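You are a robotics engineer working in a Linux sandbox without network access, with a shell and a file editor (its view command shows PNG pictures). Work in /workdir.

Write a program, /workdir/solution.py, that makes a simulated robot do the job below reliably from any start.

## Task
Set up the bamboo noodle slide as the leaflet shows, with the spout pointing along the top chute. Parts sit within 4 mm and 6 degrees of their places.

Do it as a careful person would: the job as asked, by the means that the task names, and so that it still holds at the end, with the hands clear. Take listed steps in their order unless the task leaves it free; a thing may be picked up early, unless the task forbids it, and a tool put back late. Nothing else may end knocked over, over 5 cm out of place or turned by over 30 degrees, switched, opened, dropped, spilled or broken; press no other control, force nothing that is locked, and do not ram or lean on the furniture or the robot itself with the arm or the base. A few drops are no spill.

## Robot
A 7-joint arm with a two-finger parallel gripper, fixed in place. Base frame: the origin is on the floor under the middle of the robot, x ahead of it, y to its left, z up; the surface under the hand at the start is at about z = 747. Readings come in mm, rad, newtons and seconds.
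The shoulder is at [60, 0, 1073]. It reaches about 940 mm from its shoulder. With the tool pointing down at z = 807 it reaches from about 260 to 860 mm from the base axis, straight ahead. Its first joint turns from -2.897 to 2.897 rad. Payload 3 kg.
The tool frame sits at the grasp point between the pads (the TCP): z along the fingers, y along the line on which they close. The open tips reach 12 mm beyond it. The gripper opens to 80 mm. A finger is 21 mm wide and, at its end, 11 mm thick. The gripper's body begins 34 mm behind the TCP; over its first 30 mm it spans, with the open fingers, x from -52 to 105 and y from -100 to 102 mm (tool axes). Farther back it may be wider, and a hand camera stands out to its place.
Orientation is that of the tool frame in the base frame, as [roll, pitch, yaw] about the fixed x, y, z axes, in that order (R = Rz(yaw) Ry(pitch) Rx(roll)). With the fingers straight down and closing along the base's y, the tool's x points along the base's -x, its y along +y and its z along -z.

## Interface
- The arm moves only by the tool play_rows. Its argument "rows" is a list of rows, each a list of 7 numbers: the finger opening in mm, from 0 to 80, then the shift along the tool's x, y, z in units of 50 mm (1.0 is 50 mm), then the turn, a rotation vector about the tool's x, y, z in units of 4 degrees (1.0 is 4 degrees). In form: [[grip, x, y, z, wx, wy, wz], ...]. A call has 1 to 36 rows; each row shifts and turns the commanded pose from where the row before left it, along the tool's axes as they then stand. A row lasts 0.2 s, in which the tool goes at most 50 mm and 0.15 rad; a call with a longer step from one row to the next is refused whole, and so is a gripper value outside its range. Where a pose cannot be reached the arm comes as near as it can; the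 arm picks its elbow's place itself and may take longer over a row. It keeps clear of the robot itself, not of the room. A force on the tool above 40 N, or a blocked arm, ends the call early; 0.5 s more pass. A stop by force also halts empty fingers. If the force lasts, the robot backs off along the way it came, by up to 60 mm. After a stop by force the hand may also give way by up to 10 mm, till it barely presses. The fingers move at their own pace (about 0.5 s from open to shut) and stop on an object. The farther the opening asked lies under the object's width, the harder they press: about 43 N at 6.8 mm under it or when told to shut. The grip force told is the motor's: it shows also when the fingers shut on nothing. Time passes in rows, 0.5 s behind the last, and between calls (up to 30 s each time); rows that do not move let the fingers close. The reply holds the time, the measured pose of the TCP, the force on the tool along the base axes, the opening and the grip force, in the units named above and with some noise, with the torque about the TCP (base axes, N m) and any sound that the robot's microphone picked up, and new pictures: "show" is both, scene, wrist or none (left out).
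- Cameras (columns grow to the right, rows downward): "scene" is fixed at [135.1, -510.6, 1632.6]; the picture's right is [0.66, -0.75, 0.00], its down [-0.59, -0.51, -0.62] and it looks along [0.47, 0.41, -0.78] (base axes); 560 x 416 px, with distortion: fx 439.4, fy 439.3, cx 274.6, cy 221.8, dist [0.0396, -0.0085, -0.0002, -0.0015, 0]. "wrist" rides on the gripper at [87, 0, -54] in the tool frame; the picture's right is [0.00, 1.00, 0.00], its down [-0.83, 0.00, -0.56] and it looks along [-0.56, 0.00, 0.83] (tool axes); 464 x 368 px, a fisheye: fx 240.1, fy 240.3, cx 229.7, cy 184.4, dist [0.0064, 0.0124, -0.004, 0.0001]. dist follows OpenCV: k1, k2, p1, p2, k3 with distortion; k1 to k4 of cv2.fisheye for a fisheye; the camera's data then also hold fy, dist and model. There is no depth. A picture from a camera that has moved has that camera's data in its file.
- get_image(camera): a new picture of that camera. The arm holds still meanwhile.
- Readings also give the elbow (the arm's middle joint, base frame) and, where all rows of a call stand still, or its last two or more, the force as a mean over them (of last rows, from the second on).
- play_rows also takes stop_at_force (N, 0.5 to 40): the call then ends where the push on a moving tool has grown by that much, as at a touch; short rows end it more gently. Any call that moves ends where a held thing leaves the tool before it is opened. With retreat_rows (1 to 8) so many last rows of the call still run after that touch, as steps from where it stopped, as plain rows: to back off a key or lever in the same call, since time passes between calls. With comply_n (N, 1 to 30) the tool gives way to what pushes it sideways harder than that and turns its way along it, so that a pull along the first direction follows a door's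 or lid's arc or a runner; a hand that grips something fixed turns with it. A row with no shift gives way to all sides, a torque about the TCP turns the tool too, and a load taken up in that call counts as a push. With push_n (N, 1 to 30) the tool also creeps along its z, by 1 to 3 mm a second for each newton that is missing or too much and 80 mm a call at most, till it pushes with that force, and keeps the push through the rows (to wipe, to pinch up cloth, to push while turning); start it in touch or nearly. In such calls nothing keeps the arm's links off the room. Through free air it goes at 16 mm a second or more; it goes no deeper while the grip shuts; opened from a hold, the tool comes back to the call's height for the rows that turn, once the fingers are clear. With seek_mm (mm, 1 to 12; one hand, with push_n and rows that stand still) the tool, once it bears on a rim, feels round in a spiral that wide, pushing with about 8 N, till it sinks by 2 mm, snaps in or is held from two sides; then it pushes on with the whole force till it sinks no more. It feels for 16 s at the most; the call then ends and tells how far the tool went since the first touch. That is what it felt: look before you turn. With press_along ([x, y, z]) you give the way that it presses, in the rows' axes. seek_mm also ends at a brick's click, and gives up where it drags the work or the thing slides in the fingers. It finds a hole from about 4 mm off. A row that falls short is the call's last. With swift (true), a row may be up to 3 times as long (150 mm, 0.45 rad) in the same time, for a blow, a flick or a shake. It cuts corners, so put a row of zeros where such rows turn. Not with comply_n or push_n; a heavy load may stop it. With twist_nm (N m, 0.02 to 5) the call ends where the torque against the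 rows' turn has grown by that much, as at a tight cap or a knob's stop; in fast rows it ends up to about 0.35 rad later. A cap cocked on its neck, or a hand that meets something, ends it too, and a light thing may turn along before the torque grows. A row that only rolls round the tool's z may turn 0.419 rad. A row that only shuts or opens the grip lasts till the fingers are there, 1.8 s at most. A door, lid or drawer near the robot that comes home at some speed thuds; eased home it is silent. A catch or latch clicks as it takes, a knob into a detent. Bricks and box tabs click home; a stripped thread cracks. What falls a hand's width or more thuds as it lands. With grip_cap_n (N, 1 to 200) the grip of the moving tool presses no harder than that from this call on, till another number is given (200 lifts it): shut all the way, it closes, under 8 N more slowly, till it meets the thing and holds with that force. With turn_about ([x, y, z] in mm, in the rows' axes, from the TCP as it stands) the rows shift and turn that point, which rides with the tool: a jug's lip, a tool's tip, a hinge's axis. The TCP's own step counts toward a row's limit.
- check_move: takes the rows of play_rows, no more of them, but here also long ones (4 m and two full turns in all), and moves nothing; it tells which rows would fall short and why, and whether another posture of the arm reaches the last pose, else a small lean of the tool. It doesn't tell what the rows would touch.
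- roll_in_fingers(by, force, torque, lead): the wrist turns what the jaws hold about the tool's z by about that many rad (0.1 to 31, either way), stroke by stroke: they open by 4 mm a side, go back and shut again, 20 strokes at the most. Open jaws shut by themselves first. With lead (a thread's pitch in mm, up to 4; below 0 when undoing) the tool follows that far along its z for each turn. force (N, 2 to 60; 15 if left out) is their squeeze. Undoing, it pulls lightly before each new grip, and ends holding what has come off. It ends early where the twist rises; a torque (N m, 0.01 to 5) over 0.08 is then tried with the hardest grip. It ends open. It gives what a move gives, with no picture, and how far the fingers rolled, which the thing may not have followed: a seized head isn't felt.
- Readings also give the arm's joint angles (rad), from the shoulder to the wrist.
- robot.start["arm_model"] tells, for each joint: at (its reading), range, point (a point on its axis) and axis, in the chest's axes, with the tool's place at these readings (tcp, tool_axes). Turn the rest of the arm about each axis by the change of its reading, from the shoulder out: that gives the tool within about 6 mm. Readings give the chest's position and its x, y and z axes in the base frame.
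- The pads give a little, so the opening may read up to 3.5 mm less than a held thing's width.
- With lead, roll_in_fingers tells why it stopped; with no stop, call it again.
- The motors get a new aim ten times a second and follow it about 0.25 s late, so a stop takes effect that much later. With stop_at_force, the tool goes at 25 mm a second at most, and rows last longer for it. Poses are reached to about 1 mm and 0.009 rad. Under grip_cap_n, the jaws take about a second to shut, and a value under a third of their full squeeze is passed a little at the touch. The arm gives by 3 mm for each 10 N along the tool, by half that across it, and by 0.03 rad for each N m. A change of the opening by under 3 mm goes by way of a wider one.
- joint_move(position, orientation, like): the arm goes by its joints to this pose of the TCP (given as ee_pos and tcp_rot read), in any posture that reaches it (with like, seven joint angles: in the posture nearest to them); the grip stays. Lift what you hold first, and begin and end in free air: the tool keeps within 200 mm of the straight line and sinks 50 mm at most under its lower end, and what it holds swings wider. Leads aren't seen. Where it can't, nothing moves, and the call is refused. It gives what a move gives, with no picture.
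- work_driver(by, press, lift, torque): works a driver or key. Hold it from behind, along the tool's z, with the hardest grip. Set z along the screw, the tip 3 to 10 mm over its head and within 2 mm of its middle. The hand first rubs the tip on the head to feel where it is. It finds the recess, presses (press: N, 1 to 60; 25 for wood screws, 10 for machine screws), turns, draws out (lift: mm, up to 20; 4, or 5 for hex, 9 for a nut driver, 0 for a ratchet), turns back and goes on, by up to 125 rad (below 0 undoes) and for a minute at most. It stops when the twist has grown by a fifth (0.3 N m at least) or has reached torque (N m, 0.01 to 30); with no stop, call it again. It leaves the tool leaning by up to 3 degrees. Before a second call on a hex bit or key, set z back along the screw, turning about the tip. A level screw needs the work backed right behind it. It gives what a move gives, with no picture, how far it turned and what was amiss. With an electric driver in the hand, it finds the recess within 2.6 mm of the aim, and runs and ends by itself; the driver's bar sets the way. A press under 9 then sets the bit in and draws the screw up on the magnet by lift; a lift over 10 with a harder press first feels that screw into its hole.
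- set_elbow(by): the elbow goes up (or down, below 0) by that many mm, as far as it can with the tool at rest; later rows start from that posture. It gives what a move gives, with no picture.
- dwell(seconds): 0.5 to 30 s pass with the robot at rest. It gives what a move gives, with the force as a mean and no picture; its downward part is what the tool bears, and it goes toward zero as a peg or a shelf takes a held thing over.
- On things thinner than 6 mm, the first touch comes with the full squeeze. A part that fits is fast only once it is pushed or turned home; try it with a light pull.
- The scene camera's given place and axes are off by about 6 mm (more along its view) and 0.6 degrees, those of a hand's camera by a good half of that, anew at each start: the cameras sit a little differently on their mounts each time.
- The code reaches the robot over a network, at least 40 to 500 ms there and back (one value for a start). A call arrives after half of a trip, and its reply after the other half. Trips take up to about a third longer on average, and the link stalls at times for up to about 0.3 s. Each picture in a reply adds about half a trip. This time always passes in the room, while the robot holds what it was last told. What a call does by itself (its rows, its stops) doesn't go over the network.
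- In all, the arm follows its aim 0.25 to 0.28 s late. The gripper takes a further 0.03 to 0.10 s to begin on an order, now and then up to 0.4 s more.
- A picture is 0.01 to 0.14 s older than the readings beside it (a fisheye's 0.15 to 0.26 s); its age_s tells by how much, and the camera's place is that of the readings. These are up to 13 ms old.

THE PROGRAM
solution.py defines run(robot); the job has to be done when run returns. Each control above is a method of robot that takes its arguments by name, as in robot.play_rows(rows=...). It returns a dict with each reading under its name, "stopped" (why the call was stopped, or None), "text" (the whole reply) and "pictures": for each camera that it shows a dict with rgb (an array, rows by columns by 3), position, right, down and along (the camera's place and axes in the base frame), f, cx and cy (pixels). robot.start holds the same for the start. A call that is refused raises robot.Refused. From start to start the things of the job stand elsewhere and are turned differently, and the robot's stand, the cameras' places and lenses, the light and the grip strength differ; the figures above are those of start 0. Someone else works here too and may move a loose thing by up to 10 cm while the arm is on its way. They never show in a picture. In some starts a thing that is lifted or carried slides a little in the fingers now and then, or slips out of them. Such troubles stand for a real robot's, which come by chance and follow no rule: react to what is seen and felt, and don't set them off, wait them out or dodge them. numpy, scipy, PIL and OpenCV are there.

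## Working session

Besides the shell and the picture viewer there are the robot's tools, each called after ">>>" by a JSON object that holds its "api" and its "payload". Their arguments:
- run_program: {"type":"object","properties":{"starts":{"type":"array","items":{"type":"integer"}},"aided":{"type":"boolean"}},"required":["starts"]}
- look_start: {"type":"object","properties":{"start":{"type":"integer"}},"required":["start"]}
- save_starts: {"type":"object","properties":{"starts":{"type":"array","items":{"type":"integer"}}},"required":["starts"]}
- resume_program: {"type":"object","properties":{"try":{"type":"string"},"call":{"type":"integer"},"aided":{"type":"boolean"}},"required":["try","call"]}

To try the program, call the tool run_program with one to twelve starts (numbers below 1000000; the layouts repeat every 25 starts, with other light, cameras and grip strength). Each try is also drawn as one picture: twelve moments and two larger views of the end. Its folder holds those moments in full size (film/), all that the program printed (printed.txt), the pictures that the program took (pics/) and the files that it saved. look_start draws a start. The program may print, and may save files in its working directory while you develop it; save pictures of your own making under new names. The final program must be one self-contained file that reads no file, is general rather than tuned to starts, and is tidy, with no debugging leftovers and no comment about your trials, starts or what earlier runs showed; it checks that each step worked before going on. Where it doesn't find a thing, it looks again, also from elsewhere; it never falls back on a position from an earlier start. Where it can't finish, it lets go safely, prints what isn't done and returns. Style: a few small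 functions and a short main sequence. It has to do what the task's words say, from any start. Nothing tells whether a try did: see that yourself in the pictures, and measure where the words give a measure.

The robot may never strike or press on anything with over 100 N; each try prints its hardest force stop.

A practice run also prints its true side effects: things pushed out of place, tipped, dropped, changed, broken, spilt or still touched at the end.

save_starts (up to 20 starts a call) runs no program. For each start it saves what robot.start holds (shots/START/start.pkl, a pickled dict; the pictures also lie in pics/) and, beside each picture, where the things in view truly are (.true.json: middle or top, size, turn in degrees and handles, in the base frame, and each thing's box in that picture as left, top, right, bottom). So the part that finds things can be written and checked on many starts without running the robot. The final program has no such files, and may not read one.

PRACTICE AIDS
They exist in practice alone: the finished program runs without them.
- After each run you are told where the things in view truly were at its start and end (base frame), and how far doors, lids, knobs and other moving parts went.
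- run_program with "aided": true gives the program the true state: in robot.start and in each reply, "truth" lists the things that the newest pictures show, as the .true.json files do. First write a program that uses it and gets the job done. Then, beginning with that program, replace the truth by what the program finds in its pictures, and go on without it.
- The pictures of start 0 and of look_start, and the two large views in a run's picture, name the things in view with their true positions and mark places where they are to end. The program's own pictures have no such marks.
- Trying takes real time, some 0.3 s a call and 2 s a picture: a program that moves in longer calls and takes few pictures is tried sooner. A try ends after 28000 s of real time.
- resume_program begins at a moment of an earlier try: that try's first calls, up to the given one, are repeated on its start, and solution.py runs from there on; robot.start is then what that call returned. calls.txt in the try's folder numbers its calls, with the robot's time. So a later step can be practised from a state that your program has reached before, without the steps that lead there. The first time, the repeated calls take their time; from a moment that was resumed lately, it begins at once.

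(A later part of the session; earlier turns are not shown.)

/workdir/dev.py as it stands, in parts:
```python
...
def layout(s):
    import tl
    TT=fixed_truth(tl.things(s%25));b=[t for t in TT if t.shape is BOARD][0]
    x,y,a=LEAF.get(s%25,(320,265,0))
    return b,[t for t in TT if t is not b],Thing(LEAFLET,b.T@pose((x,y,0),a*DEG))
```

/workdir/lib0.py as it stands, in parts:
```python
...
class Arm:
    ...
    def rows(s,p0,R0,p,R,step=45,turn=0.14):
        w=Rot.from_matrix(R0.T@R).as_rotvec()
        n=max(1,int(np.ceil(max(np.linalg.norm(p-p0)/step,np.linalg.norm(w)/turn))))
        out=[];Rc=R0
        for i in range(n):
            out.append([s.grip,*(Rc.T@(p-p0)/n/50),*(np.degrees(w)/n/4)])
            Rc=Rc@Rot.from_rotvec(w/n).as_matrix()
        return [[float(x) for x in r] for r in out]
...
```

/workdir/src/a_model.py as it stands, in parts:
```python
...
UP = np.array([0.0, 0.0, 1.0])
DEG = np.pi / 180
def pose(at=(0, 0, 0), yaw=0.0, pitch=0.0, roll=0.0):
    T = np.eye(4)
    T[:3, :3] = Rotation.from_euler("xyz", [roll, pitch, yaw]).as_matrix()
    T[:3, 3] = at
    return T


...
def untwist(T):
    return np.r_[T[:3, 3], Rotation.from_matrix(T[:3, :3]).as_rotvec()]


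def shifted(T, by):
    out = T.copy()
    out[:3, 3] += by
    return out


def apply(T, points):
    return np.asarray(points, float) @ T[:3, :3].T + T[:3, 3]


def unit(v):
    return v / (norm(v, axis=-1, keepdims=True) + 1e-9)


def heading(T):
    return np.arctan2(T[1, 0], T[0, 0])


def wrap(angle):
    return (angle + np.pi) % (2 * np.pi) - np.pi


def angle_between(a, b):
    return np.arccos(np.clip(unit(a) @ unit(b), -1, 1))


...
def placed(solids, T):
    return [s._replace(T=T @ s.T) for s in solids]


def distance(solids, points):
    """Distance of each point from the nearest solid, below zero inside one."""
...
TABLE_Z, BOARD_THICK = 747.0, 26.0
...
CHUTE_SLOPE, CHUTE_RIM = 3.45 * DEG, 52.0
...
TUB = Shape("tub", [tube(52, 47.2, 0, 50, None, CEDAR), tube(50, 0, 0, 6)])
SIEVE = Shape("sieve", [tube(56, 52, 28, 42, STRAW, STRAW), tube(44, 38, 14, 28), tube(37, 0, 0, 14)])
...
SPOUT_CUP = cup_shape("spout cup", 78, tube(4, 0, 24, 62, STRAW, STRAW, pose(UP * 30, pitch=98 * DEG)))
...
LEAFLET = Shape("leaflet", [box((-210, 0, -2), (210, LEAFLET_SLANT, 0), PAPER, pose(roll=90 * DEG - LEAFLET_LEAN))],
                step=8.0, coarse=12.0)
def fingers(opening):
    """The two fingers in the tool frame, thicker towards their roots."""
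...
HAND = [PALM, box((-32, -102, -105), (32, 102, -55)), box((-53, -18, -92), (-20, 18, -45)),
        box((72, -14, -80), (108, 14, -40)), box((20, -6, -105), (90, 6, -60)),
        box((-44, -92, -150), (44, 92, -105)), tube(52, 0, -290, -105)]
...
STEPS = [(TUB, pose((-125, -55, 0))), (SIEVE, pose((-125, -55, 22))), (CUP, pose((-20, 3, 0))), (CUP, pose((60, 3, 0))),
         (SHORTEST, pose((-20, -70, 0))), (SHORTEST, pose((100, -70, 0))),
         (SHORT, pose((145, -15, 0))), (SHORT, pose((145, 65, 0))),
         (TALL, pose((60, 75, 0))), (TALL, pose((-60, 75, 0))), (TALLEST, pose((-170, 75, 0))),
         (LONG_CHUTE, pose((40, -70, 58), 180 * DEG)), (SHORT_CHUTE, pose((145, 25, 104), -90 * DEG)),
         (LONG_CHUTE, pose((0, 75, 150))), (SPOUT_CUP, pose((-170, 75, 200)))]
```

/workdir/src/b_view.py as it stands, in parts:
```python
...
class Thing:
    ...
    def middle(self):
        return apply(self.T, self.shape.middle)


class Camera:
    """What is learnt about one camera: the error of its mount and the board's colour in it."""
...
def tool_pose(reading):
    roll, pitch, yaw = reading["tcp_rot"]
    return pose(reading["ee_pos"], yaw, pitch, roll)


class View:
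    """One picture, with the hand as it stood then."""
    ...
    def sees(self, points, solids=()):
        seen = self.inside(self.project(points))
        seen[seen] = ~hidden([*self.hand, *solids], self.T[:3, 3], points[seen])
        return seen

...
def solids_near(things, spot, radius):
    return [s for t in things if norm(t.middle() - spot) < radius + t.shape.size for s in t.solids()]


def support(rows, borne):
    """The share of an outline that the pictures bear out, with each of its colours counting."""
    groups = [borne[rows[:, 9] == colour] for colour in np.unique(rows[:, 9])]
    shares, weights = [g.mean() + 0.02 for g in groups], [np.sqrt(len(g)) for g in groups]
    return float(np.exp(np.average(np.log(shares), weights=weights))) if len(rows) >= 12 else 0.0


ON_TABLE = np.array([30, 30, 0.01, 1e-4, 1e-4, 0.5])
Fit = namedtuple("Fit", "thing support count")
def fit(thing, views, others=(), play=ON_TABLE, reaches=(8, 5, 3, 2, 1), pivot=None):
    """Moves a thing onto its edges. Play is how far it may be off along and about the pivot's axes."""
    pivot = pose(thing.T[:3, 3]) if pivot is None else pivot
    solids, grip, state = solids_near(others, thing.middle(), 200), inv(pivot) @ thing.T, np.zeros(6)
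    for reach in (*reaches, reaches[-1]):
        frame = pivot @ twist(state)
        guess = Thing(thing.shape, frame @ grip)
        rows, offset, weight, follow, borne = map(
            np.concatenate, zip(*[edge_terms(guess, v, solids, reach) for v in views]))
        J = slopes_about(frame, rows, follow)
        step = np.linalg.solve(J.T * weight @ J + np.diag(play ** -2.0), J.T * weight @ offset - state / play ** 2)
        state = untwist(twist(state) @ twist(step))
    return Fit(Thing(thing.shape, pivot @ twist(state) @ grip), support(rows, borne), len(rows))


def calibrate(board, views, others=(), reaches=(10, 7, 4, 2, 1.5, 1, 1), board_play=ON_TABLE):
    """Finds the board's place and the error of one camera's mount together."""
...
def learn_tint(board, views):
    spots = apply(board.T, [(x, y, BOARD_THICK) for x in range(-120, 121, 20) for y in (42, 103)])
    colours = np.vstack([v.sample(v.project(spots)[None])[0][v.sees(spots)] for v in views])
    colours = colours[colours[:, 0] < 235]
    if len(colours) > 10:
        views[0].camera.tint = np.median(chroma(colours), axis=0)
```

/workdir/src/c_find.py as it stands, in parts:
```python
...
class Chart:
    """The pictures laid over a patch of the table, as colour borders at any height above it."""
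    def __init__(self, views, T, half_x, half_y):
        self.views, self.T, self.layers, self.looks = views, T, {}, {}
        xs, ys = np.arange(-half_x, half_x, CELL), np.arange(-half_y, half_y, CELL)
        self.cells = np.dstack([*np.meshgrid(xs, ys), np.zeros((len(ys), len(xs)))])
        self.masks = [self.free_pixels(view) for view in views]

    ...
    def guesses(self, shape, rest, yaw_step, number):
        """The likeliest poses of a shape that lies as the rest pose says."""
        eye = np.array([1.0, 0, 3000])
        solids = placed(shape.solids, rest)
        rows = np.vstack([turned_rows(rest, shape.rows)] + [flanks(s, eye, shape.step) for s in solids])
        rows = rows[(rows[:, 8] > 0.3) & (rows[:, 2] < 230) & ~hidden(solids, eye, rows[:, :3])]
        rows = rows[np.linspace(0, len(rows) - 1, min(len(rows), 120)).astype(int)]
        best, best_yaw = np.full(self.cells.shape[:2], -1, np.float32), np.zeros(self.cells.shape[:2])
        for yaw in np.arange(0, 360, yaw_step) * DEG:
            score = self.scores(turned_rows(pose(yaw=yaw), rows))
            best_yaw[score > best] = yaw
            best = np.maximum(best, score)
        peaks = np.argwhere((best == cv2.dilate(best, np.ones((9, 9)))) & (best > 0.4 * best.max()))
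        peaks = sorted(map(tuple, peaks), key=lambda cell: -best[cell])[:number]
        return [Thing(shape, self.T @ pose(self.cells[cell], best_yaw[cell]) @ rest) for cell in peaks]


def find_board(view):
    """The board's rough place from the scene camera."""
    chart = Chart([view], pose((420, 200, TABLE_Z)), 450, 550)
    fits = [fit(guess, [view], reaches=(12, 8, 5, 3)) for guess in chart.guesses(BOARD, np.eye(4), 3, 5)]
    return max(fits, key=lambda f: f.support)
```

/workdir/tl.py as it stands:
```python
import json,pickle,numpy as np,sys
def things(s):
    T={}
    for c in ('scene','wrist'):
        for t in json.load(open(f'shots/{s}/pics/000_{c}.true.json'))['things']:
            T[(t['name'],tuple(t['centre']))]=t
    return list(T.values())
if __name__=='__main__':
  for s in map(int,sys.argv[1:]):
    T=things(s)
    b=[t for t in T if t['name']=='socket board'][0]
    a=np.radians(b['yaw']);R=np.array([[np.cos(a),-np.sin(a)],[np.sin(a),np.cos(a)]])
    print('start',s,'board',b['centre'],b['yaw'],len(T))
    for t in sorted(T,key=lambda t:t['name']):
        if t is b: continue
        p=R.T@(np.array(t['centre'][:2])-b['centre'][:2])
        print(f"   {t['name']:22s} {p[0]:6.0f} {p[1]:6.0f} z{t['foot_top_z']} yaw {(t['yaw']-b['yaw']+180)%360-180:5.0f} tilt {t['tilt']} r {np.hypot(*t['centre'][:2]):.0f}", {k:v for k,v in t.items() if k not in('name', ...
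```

```bash
cd /workdir && kill -- -$(cat /tmp/bash_jobs.1000/d1bfdd111a81/pid); cat > src/d_plan.py <<'EOF'


# ---------------------------------------------------------------- where the hand can go

SHOULDER = np.array([60.0, 0.0, 1073.0])
UPPER_ARM, FOREARM, FOREARM_KINK, WRIST_BEHIND, WRIST_ASIDE = 326.6, 392.8, 12.1 * DEG, 214.0, 88.0
DOWNWARD = np.diag([-1.0, 1, -1, 1])
AMPLE = 30.0


def hand_pose(at, yaw=0.0, lean=0.0, roll=0.0):
    """Fingers down and leaning towards the yaw's direction, with the camera on the opposite side."""
    return pose(at, yaw, -lean, roll) @ DOWNWARD


def posture(Ts):
    """The arm's stretch and its three wrist angles for tool poses, with the elbow up."""
    x, y, z, tcp = np.moveaxis(np.asarray(Ts)[..., :3, :], -1, 0)
    wrist = behind = tcp - WRIST_BEHIND * z - SHOULDER
    for _ in range(4):
        stretch = norm(wrist, axis=-1, keepdims=True)
        bend = np.arccos(np.minimum(1, (stretch ** 2 + FOREARM ** 2 - UPPER_ARM ** 2) / (2 * stretch * FOREARM)))
        rise, ahead = np.arcsin(wrist[..., 2:] / stretch) - bend - FOREARM_KINK, unit(wrist * [1, 1, 0])
        forearm, above = np.cos(rise) * ahead + np.sin(rise) * UP, np.cos(rise) * UP - np.sin(rise) * ahead
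        along = dot(forearm, z)[..., None]
        out = unit(forearm - along * z)
        wrist = behind - WRIST_ASIDE * out
    roll = wrap(np.arctan2(dot(out, y), -dot(out, x)) + 45 * DEG) - 45 * DEG
    return norm(wrist, axis=-1), angle_between(along * forearm - z, above), angle_between(forearm, z), roll


def ease(Ts):
    """Room left to the arm's nearest limit, in degrees or the like."""
    stretch, swivel, bend, roll = posture(Ts)
    return np.min([(715 - stretch) * 1.2, stretch - 250, 110 - swivel / DEG, 2 * (bend / DEG - 10),
                   164 - abs(roll / DEG + 45)], axis=0)


def room(solids, points, Ts):
    """For each tool pose, the gap from solids that ride with the tool to the table and a cloud of points."""
    corners = np.vstack([apply(s.T, list(product(*zip(s.lo, s.hi)))) for s in solids])
    lo, hi, gaps = corners.min(axis=0) - AMPLE, corners.max(axis=0) + AMPLE, []
    for T in Ts:
        p = (points - T[:3, 3]) @ T[:3, :3]
        gaps.append(p[((p > lo) & (p < hi)).all(axis=1)])
    every = np.split(distance(solids, np.vstack(gaps)), np.cumsum([len(p) for p in gaps])[:-1])
    return np.array([d.min(initial=min(AMPLE, apply(T, corners)[:, 2].min() - TABLE_Z)) for d, T in zip(every, Ts)])


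def hand_room(Ts, opening, points):
    """The fingers, which the camera sees, may pass closer than the hand."""
    return np.minimum(room(HAND, points, Ts), 3 * room(fingers(opening), points, Ts) + 2)


def cloud(things):
    return np.vstack([t.points() for t in things])


def polar(T):
    """Distance, bearing, height, and the hand's three angles with its turn counted as the wrist does."""
    x, y, z = T[:3, 3]
    roll, pitch, yaw = Rotation.from_matrix((T @ DOWNWARD)[:3, :3]).as_euler("xyz")
    bearing, wrist = np.arctan2(y, x), posture(T)[3]
    return np.array([np.hypot(x, y), bearing, z, wrap(yaw - bearing + wrist) - wrist, -pitch, roll])


def from_polar(c):
    return hand_pose((c[0] * np.cos(c[1]), c[0] * np.sin(c[1]), c[2]), c[1] + c[3], c[4], c[5])


def sweep(stops, step=35.0):
    """Poses through polar places, each within one row of the last."""
    poses = []
    for a, b in zip(stops, stops[1:]):
        d = b - a
        n = int(max(norm([d[0], d[1] * max(a[0], b[0]), d[2]]) / step, (abs(d[1] + d[3]) + norm(d[4:])) / 0.13)) + 1
        poses += [from_polar(a + d * (i + 1) / n) for i in range(n)]
    return poses


def route(start, goal, solids, points):
    """A way up, across and down that keeps the solids clear; in a pinch it draws the arm in."""
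    a, b, ways = polar(start), polar(goal), []
    for height, drawn_in in product(np.arange(max(a[2], b[2]), 1300, 25), (False, True)):
        stops = [np.r_[c[:2], height, c[3:]] for c in (a, b)]
        if drawn_in:
            stops[1:1] = [np.r_[min(c[0], 600), c[1:]] for c in stops]
        across = sweep(stops, 15)
        if ease([from_polar(stops[0])] + across).min() > 3:
            ways.append((room(solids, points, across).min(), [a, *stops, b]))
            if ways[-1][0] > 22:
                break
    gap, stops = max(ways, key=lambda way: way[0], default=(0, None))
    return sweep(stops) if gap > 5 else None


# A hold is the tool's pose in a part's frame, with the jaws' opening on the way in and the part's width.
Hold = namedtuple("Hold", "T opening width cost")
Plan = namedtuple("Plan", "hold pick place gap")
LEANS = np.array([0, 12, -12, 24, -24, 35, -35, 45, -45]) * DEG
FREE_SPINS = np.arange(0, 360, 10) * DEG


def holds(shape):
    """The ways to grip a part, but for turns that leave the part as it is."""
    if shape in POSTS:
        yaws, spots = [0], [((0, 0, shape.height - depth), opening, 26, cost + extra)
                            for depth, cost in ((25, 0), (17, 3)) for opening, extra in ((50, 0), (38, 2))]
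    elif shape in CHUTES:
        yaws, spots = [0, np.pi], [((x, 0, CHUTE_RIM - 3 - x * CHUTE_SLOPE), opening, 48, abs(x) / 5 + extra)
                                   for x in (0, -25, 25) for opening, extra in ((68, 0), (57, 3))]
    elif shape in (TUB, SIEVE):
        yaws, spots = [0, np.pi], [((0, 49.6, 46), 30, 5, 0) if shape is TUB else ((0, 54, 44), 26, 4, 0)]
    else:
        yaws = [a for a in FREE_SPINS if abs(np.cos(a)) > 0.6] if shape is SPOUT_CUP else [0]
        spots = [((0, 0, shape.height - 10), opening, 48, extra) for opening, extra in ((72, 0), (60, 3))]
    every = [Hold(hand_pose(at, yaw, lean), opening, width, cost + 14 * lean ** 2)
             for (at, opening, width, cost), yaw, lean in product(spots, yaws, LEANS)]
    gaps = [distance(HAND, apply(inv(h.T), shape.points)).min() for h in every]
    return sorted((h for h, gap in zip(every, gaps) if gap > 5), key=lambda h: h.cost)


def best_stand(T, shape, hold, points, lift):
    """The roomiest tool pose for a hold on a part at T, as (merit, gap, pose); the merit is 0 at best."""
    tools = np.array([T @ pose(yaw=a) @ hold.T for a in ([0] if shape in (*CHUTES, SPOUT_CUP) else FREE_SPINS)])
    slack = np.minimum(ease(tools), ease([shifted(tool, UP * lift) for tool in tools]))
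    usable = (slack > 14) & (tools[:, 2, 2] < -0.6)
    if not usable.any():
        return -np.inf, 0, None
    tools, gaps = tools[usable], hand_room(tools[usable], hold.opening, points)
    merits = -np.maximum(18 - gaps, 0) ** 2 / 12 - 8 * np.exp(-slack[usable] / 20) - 0.3 * abs(posture(tools)[3])
    best = merits.argmax()
    return merits[best], gaps[best], tools[best]


def lift_height(T, others):
    """How far a part at T has to rise to pass over its neighbours."""
    points = cloud([t for t in others if t.shape is not LEAFLET])
    return max(60, points[norm(points[:, :2] - T[:2, 3], axis=1) < 130, 2].max(initial=0) + 15 - T[2, 3])


def plan(part, target, others):
    """The best hold for taking a part to its target, or None where the arm can't reach."""
    points, best, top = cloud(others), None, -np.inf
    ends = [(T, points[norm(points[:, :2] - T[:2, 3], axis=1) < 300], lift_height(T, others)) for T in (part.T, target)]
    for hold in holds(part.shape):
        if -hold.cost < top:
            break
        pick, place = (best_stand(T, part.shape, hold, near, lift) for T, near, lift in ends)
        if pick[0] + place[0] - hold.cost > top:
            best, top = Plan(hold, pick[2], place[2], min(pick[1], place[1])), pick[0] + place[0] - hold.cost
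    return best
EOF
python - <<'EOF'
s=open('/workdir/src/a_model.py').read()
s=s.replace('''def angle_between(a, b):
    return np.arccos(np.clip(unit(a) @ unit(b), -1, 1))''','''def dot(a, b):
    return (a * b).sum(axis=-1)


def angle_between(a, b):
    return np.arccos(np.clip(dot(unit(a), unit(b)), -1, 1))''')
open('/workdir/src/a_model.py','w').write(s)
EOF
cat > t9.py <<'EOF'
from dev import *
def gap(p,target,O):
    pl=plan(p,target,O);return (pl.gap if pl else -99),pl
for s in map(int,sys.argv[1:]):
    b,P,leaf=layout(s);loose=list(P);out=[];t0=time.time();spots=[]
    oth=lambda *x:[b,leaf]+[o for o in P if o not in x]
    def carry(p,pl,target):
        r=route(pl.pick,pl.place,HAND+fingers(pl.hold.width)+placed(p.shape.solids,inv(pl.pick)@p.T),cloud(oth(p)))
        if pl.gap<12 or r is None or abs(polar(pl.pick)[4])>.5: out.append(f'{p.shape.name}:{pl.gap:.0f}/{polar(pl.pick)[4]/DEG:.0f}'+(' NOROUTE' if r is None else ''))
        if p.T[2,3]<748: spots.append(pose(p.T[:3,3]))
        p.T=target
    for shape,spot in STEPS:
        target=b.T@spot
        for k in range(6):
            (g,pl),p=max([(gap(p,target,oth(p)),p) for p in loose if p.shape is shape],key=lambda c:c[0][0])
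            if g>=7: break
            C=[o for o in loose if o.shape in POSTS and o.shape.height>shape.height and norm(o.T[:2,3]-p.T[:2,3])<200]
            C=[(gap(p,target,oth(p,o))[0]+o.shape.height/100,o) for o in C]
            if not C: break
            o=max(C,key=lambda c:c[0])[1]
            sp=max(spots,key=lambda T:min(norm(q.T[:2,3]-T[:2,3]) for q in P if q is not o))
            g2,pl2=gap(o,sp,oth(o));out.append(f'park {o.shape.name[:-5]} ({g:.0f})')
            if pl2 is None: out.append('NOPARK');break
            carry(o,pl2,sp)
        if pl is None: out.append(f'{shape.name}:NONE r{norm(p.T[:2,3]):.0f}');p.T=target
        else: carry(p,pl,target)
        loose.remove(p)
    print(s,round(time.time()-t0),'s',' | '.join(out),flush=True)
EOF
export OMP_NUM_THREADS=1; timeout 300 python t9.py 0 1
```

```text
0 30 s park tallest (-3) | short chute:9/-12
1 34 s park tallest (6) | shortest post:16/-35 | short chute:9/-12
```

```bash
cd /workdir && export OMP_NUM_THREADS=1; (timeout 560 python t9.py 2 3 4 5 6 7 8 9 10 11 12 > /tmp/o1 & timeout 560 python t9.py 13 14 15 16 17 18 19 20 21 22 23 24 > /tmp/o2; wait); cat /tmp/o1 /tmp/o2
```

```text
2 50 s park tall (-4) | park tallest (-15) | long chute:4/-0
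3 27 s park tallest (-2) | short chute:NONE r911
4 28 s park tallest (-2) | short chute:11/-35
5 35 s park tall (-5) | park tallest (-3)
6 33 s park tallest (-2)
7 38 s shortest post:11/-24 | park tallest (-17)
8 34 s shortest post:8/-12 | park tallest (-14) | long chute:NONE r844
9 46 s shortest post:11/-35 | park tallest (-22) | park short (-3) | park tall (5) | tall post:30/35 | short chute:9/-0
10 50 s park tall (-2) | shortest post:8/24 | park tall (-11)
11 33 s park tallest (-2)
12 36 s park tallest (-3)
13 52 s park tall (-1) | park tall (-6)
14 44 s park tallest (-14) | park tall (-2)
15 33 s park tall (-99) | shortest post:NONE r908 | park tallest (-3)
16 29 s park tall (-3)
17 57 s park tall (-22) | park short (-10) | short post:22/35 | shortest post:14/-35 | park tall (-99) | tall post:25/-35 | shortest post:NONE r945 | long chute:NONE r945
18 45 s park tallest (5) | park tall (-9) | long chute:-5/12
19 34 s shortest post:10/-12 | park tall (-1) | shortest post:11/24 | park tallest (-2) | long chute:NONE r827
20 32 s shortest post:11/-0 | park tallest (-22) | shortest post:13/-35 | long chute:11/12 | long chute:NONE r818
21 35 s shortest post:8/-12 | park tall (5) | park tallest (-2)
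22 35 s dipping cup:4/-24 | park tallest (1)
23 26 s park tallest (-7) | short chute:NONE r903
24 39 s park tall (-2) | shortest post:8/-24 | park tallest (-15) | shortest post:12/12 | short chute:9/-0 | long chute:-6/-12
```

```bash
cd /workdir && cat > build.py <<'EOF'
import sys,glob
parts=[open(f).read() for f in sorted(glob.glob('/workdir/src/*.py'))]
parts+=['\n\n'+open(f).read() for f in sys.argv[1:]]
open('/workdir/solution.py','w').write(''.join(parts))
EOF
cat > x1.py <<'EOF'
import pickle
def steps(T,poses):
    out=[]
    for P in poses:
        d=untwist(inv(T)@P);out.append([80.0,*map(float,d[:3]/50),*map(float,d[3:]/(4*DEG))]);T=P
    return out
def run(robot):
    rng=np.random.default_rng(0);log=[];T0=tool_pose(robot.start);a=polar(T0)
    for i in range(260):
        over=i%2
        b=np.array([rng.uniform(800,960),a[1],rng.uniform(790,1050),(rng.uniform(125,205) if over else rng.uniform(-60,60))*DEG,rng.uniform(10,50)*DEG*(-1 if over else 1),0])
        m=np.r_[650,b[1],b[2]+100,b[3:]];m2=np.r_[b[0]-60,b[1],b[2]+50,b[3:]]
        poses=[from_polar(a+(m-a)*k/14) for k in range(1,15)]+[from_polar(m+(m2-m)*k/6) for k in range(1,7)]+[from_polar(m2+(b-m2)*k/4) for k in range(1,5)]
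        try: r=robot.check_move(rows=steps(T0,poses))
        except robot.Refused as e: r={'text':'REF '+str(e)}
        log.append((b,r))
    pickle.dump(log,open('log.pkl','wb'))
    print(log[0],log[1])
EOF
python build.py x1.py
```

```text
(no output)
```

>>> {"api": "run_program", "payload": {"starts": [17]}}

```text
start 17: the program ran to its end; ended at 111 s after 260 calls; force stops 0; side effects: none; picture: runs/009_start17/film.png
truly, at the start (base frame, mm): socket board middle [618.0, 140.0, 760.0], turned -84.0 degrees; shortest bamboo post middle [819.0, 471.0, 782.0], turned -116.0 degrees; shortest bamboo post middle [878.0, 133.0, 782.0], turned -115.0 degrees; short bamboo post middle [816.0, 148.0, 809.0], turned -90.0 degrees; short bamboo post middle [814.0, -20.0, 809.0], turned -90.0 degrees; tall bamboo post middle [817.0, 316.0, 832.0], turned -90.0 degrees; tall bamboo post middle [815.0, 92.0, 832.0], turned -90.0 degrees; tallest bamboo post middle [816.0, 204.0, 857.0], turned -90.0 degrees; long bamboo chute middle [634.0, 415.0, 777.0], turned 1.0 degrees; short bamboo chute middle [630.0, 514.0, 776.0], turned -180.0 degrees; long bamboo chute middle [712.0, 621.0, 777.0], turned 7.0 degrees; bamboo dipping cup middle [517.0, -196.0, 774.0], turned 172.0 degrees; bamboo dipping cup middle [697.0, -362.0, 774.0], turned 7.0 degrees; bamboo spout cup middle [795.0, -307.0, 786.0], turned -119.0 degrees; small cedar tub middle [616.0, -152.0, 772.0], turned -93.0 degrees; woven noodle sieve middle [755.0, -159.0, 768.0], turned 5.0 degrees
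truly, at the end (base frame, mm): socket board middle [618.0, 140.0, 760.0], turned -84.0 degrees; shortest bamboo post middle [819.0, 471.0, 782.0], turned -116.0 degrees; shortest bamboo post middle [878.0, 133.0, 782.0], turned -115.0 degrees; short bamboo post middle [816.0, 148.0, 809.0], turned -90.0 degrees; short bamboo post middle [814.0, -20.0, 809.0], turned -90.0 degrees; tall bamboo post middle [817.0, 316.0, 832.0], turned -90.0 degrees; tall bamboo post middle [815.0, 92.0, 832.0], turned -90.0 degrees; tallest bamboo post middle [816.0, 204.0, 857.0], turned -90.0 degrees; long bamboo chute middle [634.0, 415.0, 777.0], turned 1.0 degrees; short bamboo chute middle [630.0, 514.0, 776.0], turned -180.0 degrees; long bamboo chute middle [712.0, 621.0, 777.0], turned 7.0 degrees; bamboo dipping cup middle [517.0, -196.0, 774.0], turned 172.0 degrees; bamboo dipping cup middle [697.0, -362.0, 774.0], turned 7.0 degrees; bamboo spout cup middle [795.0, -307.0, 786.0], turned -119.0 degrees; small cedar tub middle [616.0, -152.0, 772.0], turned -93.0 degrees; woven noodle sieve middle [755.0, -159.0, 768.0], turned 5.0 degrees
(array([ 9.01913870e+02,  5.02443784e-01,  8.60144546e+02, -9.61382803e-01,
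        1.86071392e-01,  0.00000000e+00]), {'stopped': None, 'text': 'would fall short: row 23, 24 (row 23: the arm is stretched; short by 9.0 mm and 0.0 rad; no clear posture reaches the last pose from here; it does with the tool turned by [0.157, -0.489, 0.07] rad about the base axes)', 'would fall short': 'row 23, 24 (row 23: the arm is stretched; short by 9.0 mm and 0.0 rad; no clear posture reaches the last pose from here; it does with the tool turned by [0.157, -0.489, 0.07] rad about the base axes)', 'pictures': {}}) (array([ 9.30123238e+02,  5.02443784e-01,  1.02731645e+03,  3.02868490e+00,
       -6.83817600e-01,  0.00000000e+00]), {'stopped': None, 'text': 'every row is in reach', 'every row is in reach': '', 'pictures': {}})
```

```bash
cd /workdir && cat > t10.py <<'EOF'
from dev import *
L=pickle.load(open('runs/009_start17/log.pkl','rb'))
R=[]
for b,r in L:
    T=from_polar(b);p=posture(T)
    R.append((p[0],*np.degrees(p[1:]),ease(T),b[0],b[2],b[3]/DEG,b[4]/DEG,r['text']))
R.sort()
for x in R:
    ok=x[-1].startswith('every')
    if (not ok and x[0]<722) or (ok and x[4]<14): print('OK ' if ok else 'no ',np.round(x[:-1]).astype(int),'' if ok else x[-1][18:105])
EOF
python t10.py
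```

```text
OK  [ 554    0    9 -181   -2  802  975  182  -36] 
OK  [568  39  17 -53  14 801 978  21  36] 
OK  [ 569   44   13  126   -7  807 1000  198  -40] 
OK  [573  32  22 132 -13 801 991 203 -34] 
OK  [ 573   74   15   93   10  802 1015  203  -48] 
OK  [ 584    3   14 -184    7  824  813  184  -44] 
OK  [ 585   19   10 -158    0  837  985  176  -39] 
OK  [587   0  15  -1  10 813 882   2  27] 
OK  [588  19  15  28  10 801 838  -9  25] 
OK  [588  79  32 109  10 802 916 -38  49] 
OK  [591  28   8 -34  -3 820 865  10  32] 
OK  [ 592   29   16 -222  -13  813  874  199  -29] 
OK  [ 604   82   12  -88    4  832 1000  164  -50] 
OK  [ 613   41    9   47   -2  865 1016   -7   45] 
OK  [ 615   11   30 -207    2  806  840  201  -17] 
OK  [615  70  12 -84   3 826 866  22  38] 
OK  [616  95  15 -72  10 834 896 160 -50] 
OK  [ 619   10   42 -205    4  813 1018  200  -20] 
OK  [ 620   24   15 -210   -1  872  998  192  -41] 
OK  [ 625   24   24 -220  -11  847  899  202  -28] 
OK  [ 630    6   12   -7    4  891 1005    4   43] 
OK  [635  44  16 121  -2 862 866 202 -36] 
OK  [ 639   88   15 -104    9  841  831   25   44] 
OK  [ 640    9   31 -201    8  841  853  196  -19] 
OK  [645  43   4  47 -12 854 790  -2  34] 
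OK  [647  36  17 128  -9 859 802 202 -31] 
OK  [ 651  100    6 -108   -7  829  914   10   41] 
OK  [ 656   18   31 -215   -6  869  868  203  -25] 
OK  [ 657   67   11 -103    3  892  924  166  -46] 
OK  [ 661   11   31 -201    8  890  945  194  -29] 
OK  [661   6  15   8  10 909 895  -1  37] 
OK  [ 662   12   30 -207    2  857  793  199  -20] 
OK  [664   5  11  -6   3 921 919   4  41] 
OK  [ 667   23    8 -154   -4  930  947  177  -47] 
OK  [ 670   11   45 -205    4  878 1021  200  -24] 
OK  [674 158  13  16 -48 815 853 189 -44] 
OK  [676  98  10 -72  -1 872 866 167 -44] 
no  [ 677   18   21 -205    4  932  967  192  -40] row 22, 23, 24 (row 22: joint 1 at its end (1 is at the shoulder); short by 11.0 mm and
OK  [ 677   54    9 -118   -3  907  847  171  -42] 
OK  [ 678  137   10 -216  -27  843  930   -7   47] 
OK  [685 119  10  51  -9 851 838 195 -42] 
no  [ 685   13   46 -207    2  899 1049  201  -28] row 22, 23, 24 (row 22: joint 1 at its end (1 is at the shoulder); short by 17.0 mm and
OK  [ 688    6   60 -200    9  863 1048  199  -16] 
OK  [ 690   32   11 -217   -8  945  895  191  -46] 
no  [691  63  18 103  16 935 900 203 -49] row 23, 24 (row 23: joint 1, 2 at its end (1 is at the shoulder); short by 20.0 mm and 
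OK  [691 152   5 -24 -42 805 822 179 -36] 
no  [ 696   15   42 -212   -3  917  937  203  -27] row 21, 22, 23, 24 (row 21: joint 1 at its end (1 is at the shoulder); short by 12.0 mm
OK  [703  62   9 110  -2 932 835 193 -46] 
OK  [704   6  33 -11  14 937 883   8  30] 
OK  [ 704   33   55 -110   14  906  962  132  -33] 
OK  [704  28  33 -51  13 915 794  31  31] 
OK  [ 704   39   52   69   13  921 1010  -44   40] 
no  [704  34  29 132 -13 957 939 204 -43] row 21, 22, 23, 24 (row 21: joint 1 at its end (1 is at the shoulder); short by 17.0 mm
OK  [ 704  169   11 -189  -59  861  902   -1   49] 
OK  [705  27  45  53  12 926 935 -33  32] 
OK  [ 706    7   46 -199   10  913  872  196  -21] 
OK  [706  19  60  56  10 894 971 -44  23] 
OK  [707 158  14 -16 -48 858 817 175 -47] 
OK  [707   8  68  38  10 872 997 -32  12] 
OK  [ 707   14   61 -139    9  896 1011  148  -21] 
OK  [708  90  11 101   1 914 833 -13  46] 
OK  [708  17  33  28   8 948 898 -14  34] 
OK  [ 708   44   37 -110    8  936  857  145  -41] 
OK  [708  42  24 -57   8 940 813  25  42] 
OK  [709  11  32  19   7 945 867  -9  33] 
OK  [ 709   17   38 -145    7  920  813  159  -26] 
OK  [710  13  41 -30   7 920 833  23  24] 
OK  [ 710    1   61 -175    6  887  904  178  -11] 
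OK  [710  34  47  60   6 937 951 -37  38] 
OK  [710   4  52  18   5 891 814 -13  13] 
OK  [ 712   10   49   21    4  936 1004  -13   29] 
OK  [ 712    5   64 -203    3  892  947  202  -13] 
OK  [ 713    2   49 -186    3  900  810  187  -15] 
OK  [713  15  34  29   3 929 796 -15  29] 
OK  [714  40  53 -81   1 911 841  57  37] 
OK  [714  43  59 -83   1 915 916  60  41] 
OK  [ 715    7   57  -18    0  925 1021   16   24] 
OK  [ 716    6   51 -168   -1  944 1040  173  -31] 
OK  [ 716    9   73 -137   -2  881 1002  142  -13] 
OK  [717 145  10  29 -35 877 850 189 -47] 
OK  [ 718   19   57 -136   -4  930  936  148  -27] 
OK  [718  45  46  72  -4 950 891 -40  45] 
OK  [719  11  70 -51  -4 890 916  48  13] 
OK  [ 719    5   68  -16   -5  909 1034   15   19] 
OK  [ 719   14   49 -144   -5  921  810  155  -23] 
OK  [720  15  56  34  -5 938 931 -24  27] 
no  [ 720    0   42 -181   -6  934  794  182  -26] row 24 (row 24: the arm is stretched; short by 5.0 mm and 0.0 rad; no clear posture rea
OK  [720  39  56 -69  -6 940 913  50  41] 
no  [721  19  53 -39  -7 943 910  31  29] row 24 (row 24: the arm is stretched; short by 5.0 mm and 0.0 rad; no clear posture rea
OK  [725 168   1 -12 -58 866 981 182 -47] 
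OK  [730 170  10   8 -60 865 790 185 -44] 
OK  [732 153   3  26 -43 875 875 184 -44] 
OK  [ 739  139    7 -144  -29  890  796    8   44] 
```

```bash
cd /workdir && python - <<'EOF'
s=open('src/d_plan.py').read()
a=s.index('def posture');b=s.index('def room')
s=s[:a]+'''def posture(Ts):
    """The arm's stretch, the forearm's swivel and the hand's roll for tool poses, with the elbow up."""
    x, y, z, tcp = np.moveaxis(np.asarray(Ts)[..., :3, :], -1, 0)
    wrist = behind = tcp - WRIST_BEHIND * z - SHOULDER
    for _ in range(4):
        stretch = norm(wrist, axis=-1, keepdims=True)
        bend = np.arccos(np.minimum(1, (stretch ** 2 + FOREARM ** 2 - UPPER_ARM ** 2) / (2 * stretch * FOREARM)))
        rise, ahead = np.arcsin(wrist[..., 2:] / stretch) - bend, unit(wrist * [1, 1, 0])
        forearm, above = np.cos(rise) * ahead + np.sin(rise) * UP, np.cos(rise) * UP - np.sin(rise) * ahead
        out = unit(forearm - dot(forearm, z)[..., None] * z)
        wrist = behind - WRIST_ASIDE * out
    roll = wrap(np.arctan2(dot(out, y), -dot(out, x)) + 45 * DEG) - 45 * DEG
    return norm(wrist, axis=-1), angle_between(dot(forearm, z)[..., None] * forearm - z, above), roll


def ease(Ts):
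    """Room left to the arm's nearest limit, in degrees or the like."""
    stretch, swivel, roll = posture(Ts)
    return np.min([(719 - stretch) * 1.5, stretch - 250, 75 - swivel / DEG, 158 - abs(roll / DEG + 45)], axis=0)


'''+s[b:]
s=s.replace('UPPER_ARM, FOREARM, FOREARM_KINK, WRIST_BEHIND, WRIST_ASIDE = 326.6, 392.8, 12.1 * DEG, 214.0, 88.0','UPPER_ARM, FOREARM, WRIST_BEHIND, WRIST_ASIDE = 326.6, 392.8, 214.0, 88.0')
s=s.replace('posture(T)[3]','posture(T)[2]').replace('posture(tools)[3]','posture(tools)[2]')
s=s.replace('0, 12, -12, 24, -24, 35, -35, 45, -45','0, 12, -12, 24, -24, 33, -33, 40, -40, 47, -47')
open('src/d_plan.py','w').write(s)
EOF
export OMP_NUM_THREADS=1; (timeout 560 python t9.py 3 8 15 17 18 > /tmp/o1 & timeout 560 python t9.py 19 20 23 24 2 > /tmp/o2; wait); cat /tmp/o1 /tmp/o2; python tl.py 19 20 24 18 8| grep -E "start|chute"
```

```text
3 32 s park tallest (-2) | short chute:NONE r911
8 41 s shortest post:8/-12 | park tallest (-14) | long chute:23/-33
15 32 s park tall (-17) | shortest post:15/-33 | park tallest (-3) | tallest post:30/33 | tallest post:30/33
17 62 s shortest post:9/-40 | park tall (-22) | park short (-2) | short post:17/33 | short post:30/-40 | long chute:NONE r945
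18 50 s park tallest (5) | park tall (-9) | long chute:2/-24
19 45 s shortest post:10/-12 | park tall (-1) | shortest post:11/24 | park tallest (-2)
20 39 s shortest post:11/-0 | park tallest (-6) | long chute:11/12 | long chute:NONE r818
23 38 s park tallest (-3)
24 60 s park tall (-2) | shortest post:8/-24 | park tallest (-15) | shortest post:12/12 | short chute:9/-0 | long chute:4/-24
2 48 s park tall (2) | park tallest (-15) | long chute:4/-0
start 19 board [354.0, 436.0, 760.0] -47.0 16
   long bamboo chute        -259     46 z[747.0, 807.0] yaw    91 tilt 0 r 690 
   long bamboo chute        -509     28 z[747.0, 807.0] yaw    76 tilt 0 r 827 
   short bamboo chute       -359    101 z[747.0, 804.0] yaw  -102 tilt 0 r 789 
start 20 board [336.0, 461.0, 760.0] -49.0 16
   long bamboo chute        -273     28 z[747.0, 807.0] yaw    92 tilt 0 r 708 
   long bamboo chute        -520    -55 z[747.0, 807.0] yaw  -135 tilt 0 r 818 
   short bamboo chute       -348      6 z[747.0, 804.0] yaw   -86 tilt 0 r 737 
start 24 board [639.0, 8.0, 760.0] -90.0 16
   long bamboo chute        -267     76 z[747.0, 807.0] yaw    90 tilt 0 r 766 
   long bamboo chute        -480     -6 z[747.0, 807.0] yaw  -122 tilt 0 r 799 
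   short bamboo chute       -339    -13 z[747.0, 804.0] yaw   -93 tilt 0 r 716 
start 18 board [360.0, 451.0, 760.0] -42.0 16
   long bamboo chute        -246     81 z[747.0, 807.0] yaw    88 tilt 0 r 714 
   long bamboo chute        -474     11 z[747.0, 807.0] yaw  -132 tilt 0 r 776 
   short bamboo chute       -324     42 z[747.0, 804.0] yaw   -93 tilt 0 r 714 
start 8 board [364.0, 444.0, 760.0] -47.0 16
   long bamboo chute        -257      4 z[747.0, 807.0] yaw    93 tilt 0 r 663 
   long bamboo chute        -519     29 z[747.0, 807.0] yaw  -102 tilt 0 r 844 
   short bamboo chute       -386    -38 z[747.0, 804.0] yaw    84 tilt 0 r 704 
```

```bash
cd /workdir && df -h . | tail -1; ls runs/008_start0/pics | head -8; cat runs/008_start0/calls.txt | cut -c1-200 | head -12; du -sh runs; python - <<'EOF'
import pickle,cv2,numpy as np
L=pickle.load(open('/workdir/runs/008_start0/log.pkl','rb'))
import glob
f=sorted(glob.glob('/workdir/runs/008_start0/pics/*wrist.png'))
print(f[1],np.abs(cv2.imread(f[1])[:,:,::-1].astype(int)-L[1]['pictures']['wrist']['rgb']).max(), np.abs(cv2.imread(f[0])[:,:,::-1].astype(int)-L[0]['pictures']['wrist']['rgb']).max())
print({k:v for k,v in L[1]['pictures']['wrist'].items() if k!='rgb'}); print(L[1]['truth'][0]); print(L[1]['text'][:900])
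EOF
```

```text
/dev/vda        252G  1.7G   80G   3% /
000_scene.json
000_scene.png
000_wrist.json
000_wrist.png
001_wrist.json
001_wrist.png
002_wrist.json
002_wrist.png
1 2.6 s play_rows
2 6.2 s play_rows
3 9.1 s play_rows
4 12.1 s play_rows
5 15.3 s play_rows
6 18.5 s play_rows
7 22.2 s play_rows
8 24.2 s play_rows
9 28.0 s play_rows
10 31.4 s play_rows
246M	runs
/workdir/runs/008_start0/pics/001_wrist.png 0 0
{'position': array([ 460.6,    1.3, 1081.1]), 'right': array([-0.0048,  1.    ,  0.0017]), 'down': array([0.9441, 0.0039, 0.3296]), 'along': array([ 0.3296,  0.0032, -0.9441]), 'f': 240.1, 'cx': 229.7, 'cy': 184.4, 'fy': 240.3, 'dist': array([ 0.0064,  0.0124, -0.004 ,  0.0001]), 'model': 'fisheye', 'age_s': 0.209}
{'name': 'socket board', 'centre': [591.0, 0.0, 760.0], 'size': [400.0, 240.0, 26.0], 'yaw': -90.0, 'tilt': 0, 'foot_top_z': [747.0, 773.0]}
t: 2.6
ee_pos: [529.4, 0.9, 1007.0]
tcp_rot: [-3.141, -0.26, -3.138]
wrist_force: [0.3, 0.2, 0.0]
moment: [-0.03, 0.03, 0.0]
gripper_width: 80.0
finger_force: 0.1
joint angles: [0.354, -0.01, -0.353, 2.213, -0.003, 1.199, 0.002]
elbow: [141.1, -1.4, 1388.5]
joints allow a turn about the tool's z of: [1.92, -3.491]
chest position: [-0.0, 0.0, 1073.0]
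chest axes: [[1.0, -0.0001, 0.0], [0.0001, 1.0, 0.0], [0.0, 0.0, 1.0]]
```

```bash
cd /workdir && python - <<'EOF'
s=open('src/b_view.py').read()
a=s.index('def support');b=s.index('ON_TABLE =')
s=s[:a]+'''def support(thing, rows, borne):
    """The share of an outline that the pictures bear out; each colour counts, and each end of a long thing."""
    x, end = apply(inv(thing.T), rows[:, :3])[:, 0], thing.shape.points[:, 0].max()
    kinds = 3 * rows[:, 9] + np.sign(x) * (np.abs(x) > max(end - 10, 70))
    groups = [borne[kinds == kind] for kind in np.unique(kinds)]
    shares, weights = [g.mean() + 0.02 for g in groups], [np.sqrt(len(g)) for g in groups]
    return float(np.exp(np.average(np.log(shares), weights=weights))) if len(rows) >= 12 else 0.0


'''+s[b:]
s=s.replace("support(rows, borne), len(rows))","support(guess, rows, borne), len(rows))")
open('src/b_view.py','w').write(s)
s=open('src/c_find.py').read()
a=s.index('def find_board')
s=s[:a]+'''def find_board(view, around, half):
    chart = Chart([view], pose((*around, TABLE_Z)), *half)
    fits = [fit(guess, [view], reaches=(12, 8, 5, 3)) for guess in chart.guesses(BOARD, np.eye(4), 3, 5)]
    return max(fits, key=lambda f: f.support)


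def best_views(thing, views, others, number=3):
    """The pictures that show most of a thing, and from nearest."""
    solids = solids_near(others, thing.middle(), 200)
    points = thing.points()[::max(1, len(thing.shape.points) // 40)]
    return sorted(views, key=lambda v: -v.sees(points, solids).mean() / norm(v.T[:3, 3] - thing.middle()))[:number]


def lookalikes(shape):
    """Poses in which a shape can be mistaken for itself."""
    if shape in CHUTES:
        return [pose((x, 0, 0), yaw) for x in (-14, -7, 0, 7, 14) for yaw in (0, np.pi)]
    if shape is SPOUT_CUP:
        return [pose(yaw=yaw) for yaw in np.arange(0, 360, 12) * DEG]
    return [np.eye(4)]


def settle(thing, views, others):
    """The best fit near a rough pose."""
    trials = [fit(Thing(thing.shape, thing.T @ T), views, others, reaches=(4, 2)) for T in lookalikes(thing.shape)]
    return fit(max(trials, key=lambda f: f.support).thing, views, others, reaches=(3, 2, 1))


def overlaps(thing, others):
    points = thing.points()
    return distance(solids_near(others, thing.middle(), thing.shape.size), points[::3]).min() < -3 or any(
        t.shape is not BOARD and norm(t.middle() - thing.middle()) < 20 for t in others)


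def search(chart, shape, others, rest=np.eye(4), least=0.25):
    """The likeliest thing of a shape that isn't one of the others, or None."""
    yaw_step = {LEAFLET: 4, LONG_CHUTE: 3, SHORT_CHUTE: 5}.get(shape, 360)
    guesses = [g for g in chart.guesses(shape, rest, yaw_step, 12) if not overlaps(g, others)][:4]
    fits = [fit(g, best_views(g, chart.views, others), others, reaches=(8, 5, 3, 2)) for g in guesses]
    fits = sorted((f for f in fits if not overlaps(f.thing, others)), key=lambda f: -f.support)[:2]
    fits = [settle(f.thing, best_views(f.thing, chart.views, others), others) for f in fits]
    best = max(fits, key=lambda f: f.support, default=None)
    return best if best and best.support > least else None
'''
s=s.replace('''        eye = np.array([1.0, 0, 3000])
''','''        key = shape, rest.tobytes()
        if key not in self.found:
            self.found[key] = self.peaks(shape, rest, yaw_step)
        return self.found[key][:number]

    def peaks(self, shape, rest, yaw_step):
        eye = np.array([1.0, 0, 3000])
''').replace("self.views, self.T, self.layers, self.looks = views, T, {}, {}","self.views, self.T, self.layers, self.looks, self.found = views, T, {}, {}, {}").replace("key=lambda cell: -best[cell])[:number]","key=lambda cell: -best[cell])[:40]")
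open('src/c_find.py','w').write(s)
EOF
cat > t6.py <<'EOF'
from dev import *
for s in map(int,sys.argv[1:]):
    L=pickle.load(open(f'runs/008_start{s}/log.pkl','rb'));cam=Camera();V=[View(r,'wrist',cam) for r in L[1:]]
    b,TT,leaf=layout(s);TT.append(leaf)
    t0=time.time()
    board=Thing(BOARD,b.T@pose((3,-3,0),0.01));learn_tint(board,V);calibrate(board,V);learn_tint(board,V)
    chart=Chart(V[:7],board.T@pose((0,90,0)),680,360)
    found=[board];out=[]
    for shape in (TALLEST,TALL,TALL,SHORT,SHORT,TUB,SIEVE,LEAFLET,SPOUT_CUP,CUP,CUP,LONG_CHUTE,LONG_CHUTE,SHORT_CHUTE,SHORTEST,SHORTEST):
        f=search(chart,shape,found,pose(UP*(4 if shape in POSTS[1:] else 0)),least=0)
        if f is None: out.append(shape.name+' NONE');continue
        found.append(f.thing)
        d,k=min((norm((f.thing.T-t.T)[:2,3]),i) for i,t in enumerate(TT) if t.shape is shape)
        a=wrap(heading(f.thing.T)-heading(TT[k].T))/DEG if shape in (*CHUTES,SPOUT_CUP,LEAFLET) else 0
        out.append(f"{f.support:.2f}"+(f"[{shape.name} {d:.0f} {a:.0f}]" if d>3.5 or abs(a)>3 else ''))
    print(s,round(time.time()-t0),'s',' '.join(out),flush=True)
EOF
export OMP_NUM_THREADS=1; (timeout 560 python t6.py 0 1 2 3 4 5 > /tmp/o1 2>&1 & timeout 560 python t6.py 6 7 9 14 17 24 > /tmp/o2 2>&1; wait); cat /tmp/o1 /tmp/o2
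```

```text
0 43 s 0.56 0.59 0.55 0.62 0.54 1.02 0.92 0.86 0.67 0.83 0.75 0.80[long chute 4 -0] 0.70 0.67 0.69 0.61
1 42 s 0.64 0.72 0.66 0.67 0.63 0.96 0.90 0.71 0.57 0.79 0.44 0.81 0.79 0.70 0.65 0.64
2 44 s 0.52 0.60 0.42 0.55 0.49[short post 4 0] 0.86 0.80 0.71 0.66[spout cup 4 3] 0.65 0.64 0.79 0.54 0.75 0.53[shortest post 4 0] 0.40[shortest post 4 0]
3 50 s 0.60 0.65 0.61 0.65 0.57 1.02 0.92 0.80 0.81 0.66 0.50 0.76 0.64 0.66 0.70 0.65
4 43 s 0.46 0.59 0.47 0.51 0.51 0.45[tub 7 0] 0.83 0.74 0.36 0.74 0.64 0.69 0.67 0.53 0.58 0.52
5 49 s 0.54 0.63 0.57 0.61 0.51 0.84 0.93 0.65[leaflet 5 -1] 0.46 0.81 0.49 0.49 0.60 0.48 0.49 0.43
6 41 s 0.59 0.63 0.61 0.65 0.58 0.97 0.89 0.80[leaflet 4 -1] 0.85[spout cup 1 5] 0.86 0.80 0.66 0.55 0.75 0.72 0.60
7 40 s 0.53 0.57 0.55 0.63 0.52 0.88 0.90 0.77 0.78 0.78 0.66 0.59 0.53 0.58[short chute 94 -175] 0.61 0.58
9 45 s 0.53 0.58 0.53 0.57 0.50 1.02 0.91 0.80[leaflet 4 0] 0.72 0.69 0.64 0.73 0.55 0.57 0.62 0.53
14 52 s 0.52 0.48 0.43 0.52 0.47 0.83 0.84 0.77 0.42[spout cup 2 -3] 0.67 0.61 0.66 0.53 0.62 0.61 0.49
17 46 s 0.61 0.65 0.58 0.70 0.55 1.00 0.93 0.88 0.80 0.84 0.78 0.77 0.48[long chute 10 1] 0.78 0.60 0.60
24 45 s 0.44 0.53 0.48 0.50 0.47 1.02 0.88 0.77[leaflet 4 -0] 0.61[spout cup 0 -5] 0.66 0.59 0.62 0.55 0.51 0.53 0.52
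```

```bash
cd /workdir && export OMP_NUM_THREADS=1; python -m cProfile -s tottime t6.py 7 | head -28 | cut -c1-150
```

```text
7 54 s 0.53 0.57 0.55 0.63 0.52 0.88 0.90 0.77 0.78 0.78 0.66 0.59 0.53 0.58[short chute 94 -175] 0.61 0.58
         21582925 function calls (21567671 primitive calls) in 55.504 seconds

   Ordered by: internal time

   ncalls  tottime  percall  cumtime  percall filename:lineno(function)
      290   11.727    0.040   17.054    0.059 c_find.py:47(scores)
   162238    3.918    0.000    5.471    0.000 _index_tricks_impl.py:344(__getitem__)
   155970    3.904    0.000   11.893    0.000 numeric.py:1556(cross)
   236715    3.549    0.000    3.549    0.000 {method 'reduce' of 'numpy.ufunc' objects}
   960444    2.958    0.000    4.585    0.000 numeric.py:1420(normalize_axis_tuple)
     3056    2.943    0.001    8.209    0.003 a_model.py:108(hidden)
    62957    2.501    0.000    2.501    0.000 {method 'sort' of 'numpy.ndarray' objects}
     5986    2.092    0.000   19.752    0.003 a_model.py:183(flanks)
   480221    2.041    0.000    7.563    0.000 numeric.py:1482(moveaxis)
    12311    1.590    0.000    2.829    0.000 b_view.py:48(project)
    34104    1.496    0.000    4.946    0.000 c_find.py:34(borders)
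     2207    1.190    0.001    5.407    0.002 b_view.py:97(find_edges)
     4456    0.817    0.000    1.820    0.000 b_view.py:77(likeness)
     2939    0.789    0.000    0.789    0.000 {remap}
  2666123    0.725    0.000    0.725    0.000 {built-in method builtins.isinstance}
  1147197    0.604    0.000    0.604    0.000 {built-in method numpy.array}
3331290/3329973    0.585    0.000    0.586    0.000 {built-in method builtins.len}
  1920888    0.534    0.000    0.799    0.000 numeric.py:1469(<genexpr>)
    20766    0.478    0.000    0.490    0.000 a_model.py:46(apply)
  1453164    0.423    0.000    0.423    0.000 {built-in method numpy.lib.array_utils.normalize_axis_index}
   108648    0.418    0.000    0.418    0.000 {built-in method builtins.round}
   325330    0.391    0.000    0.391    0.000 {method 'astype' of 'numpy.ndarray' objects}
```

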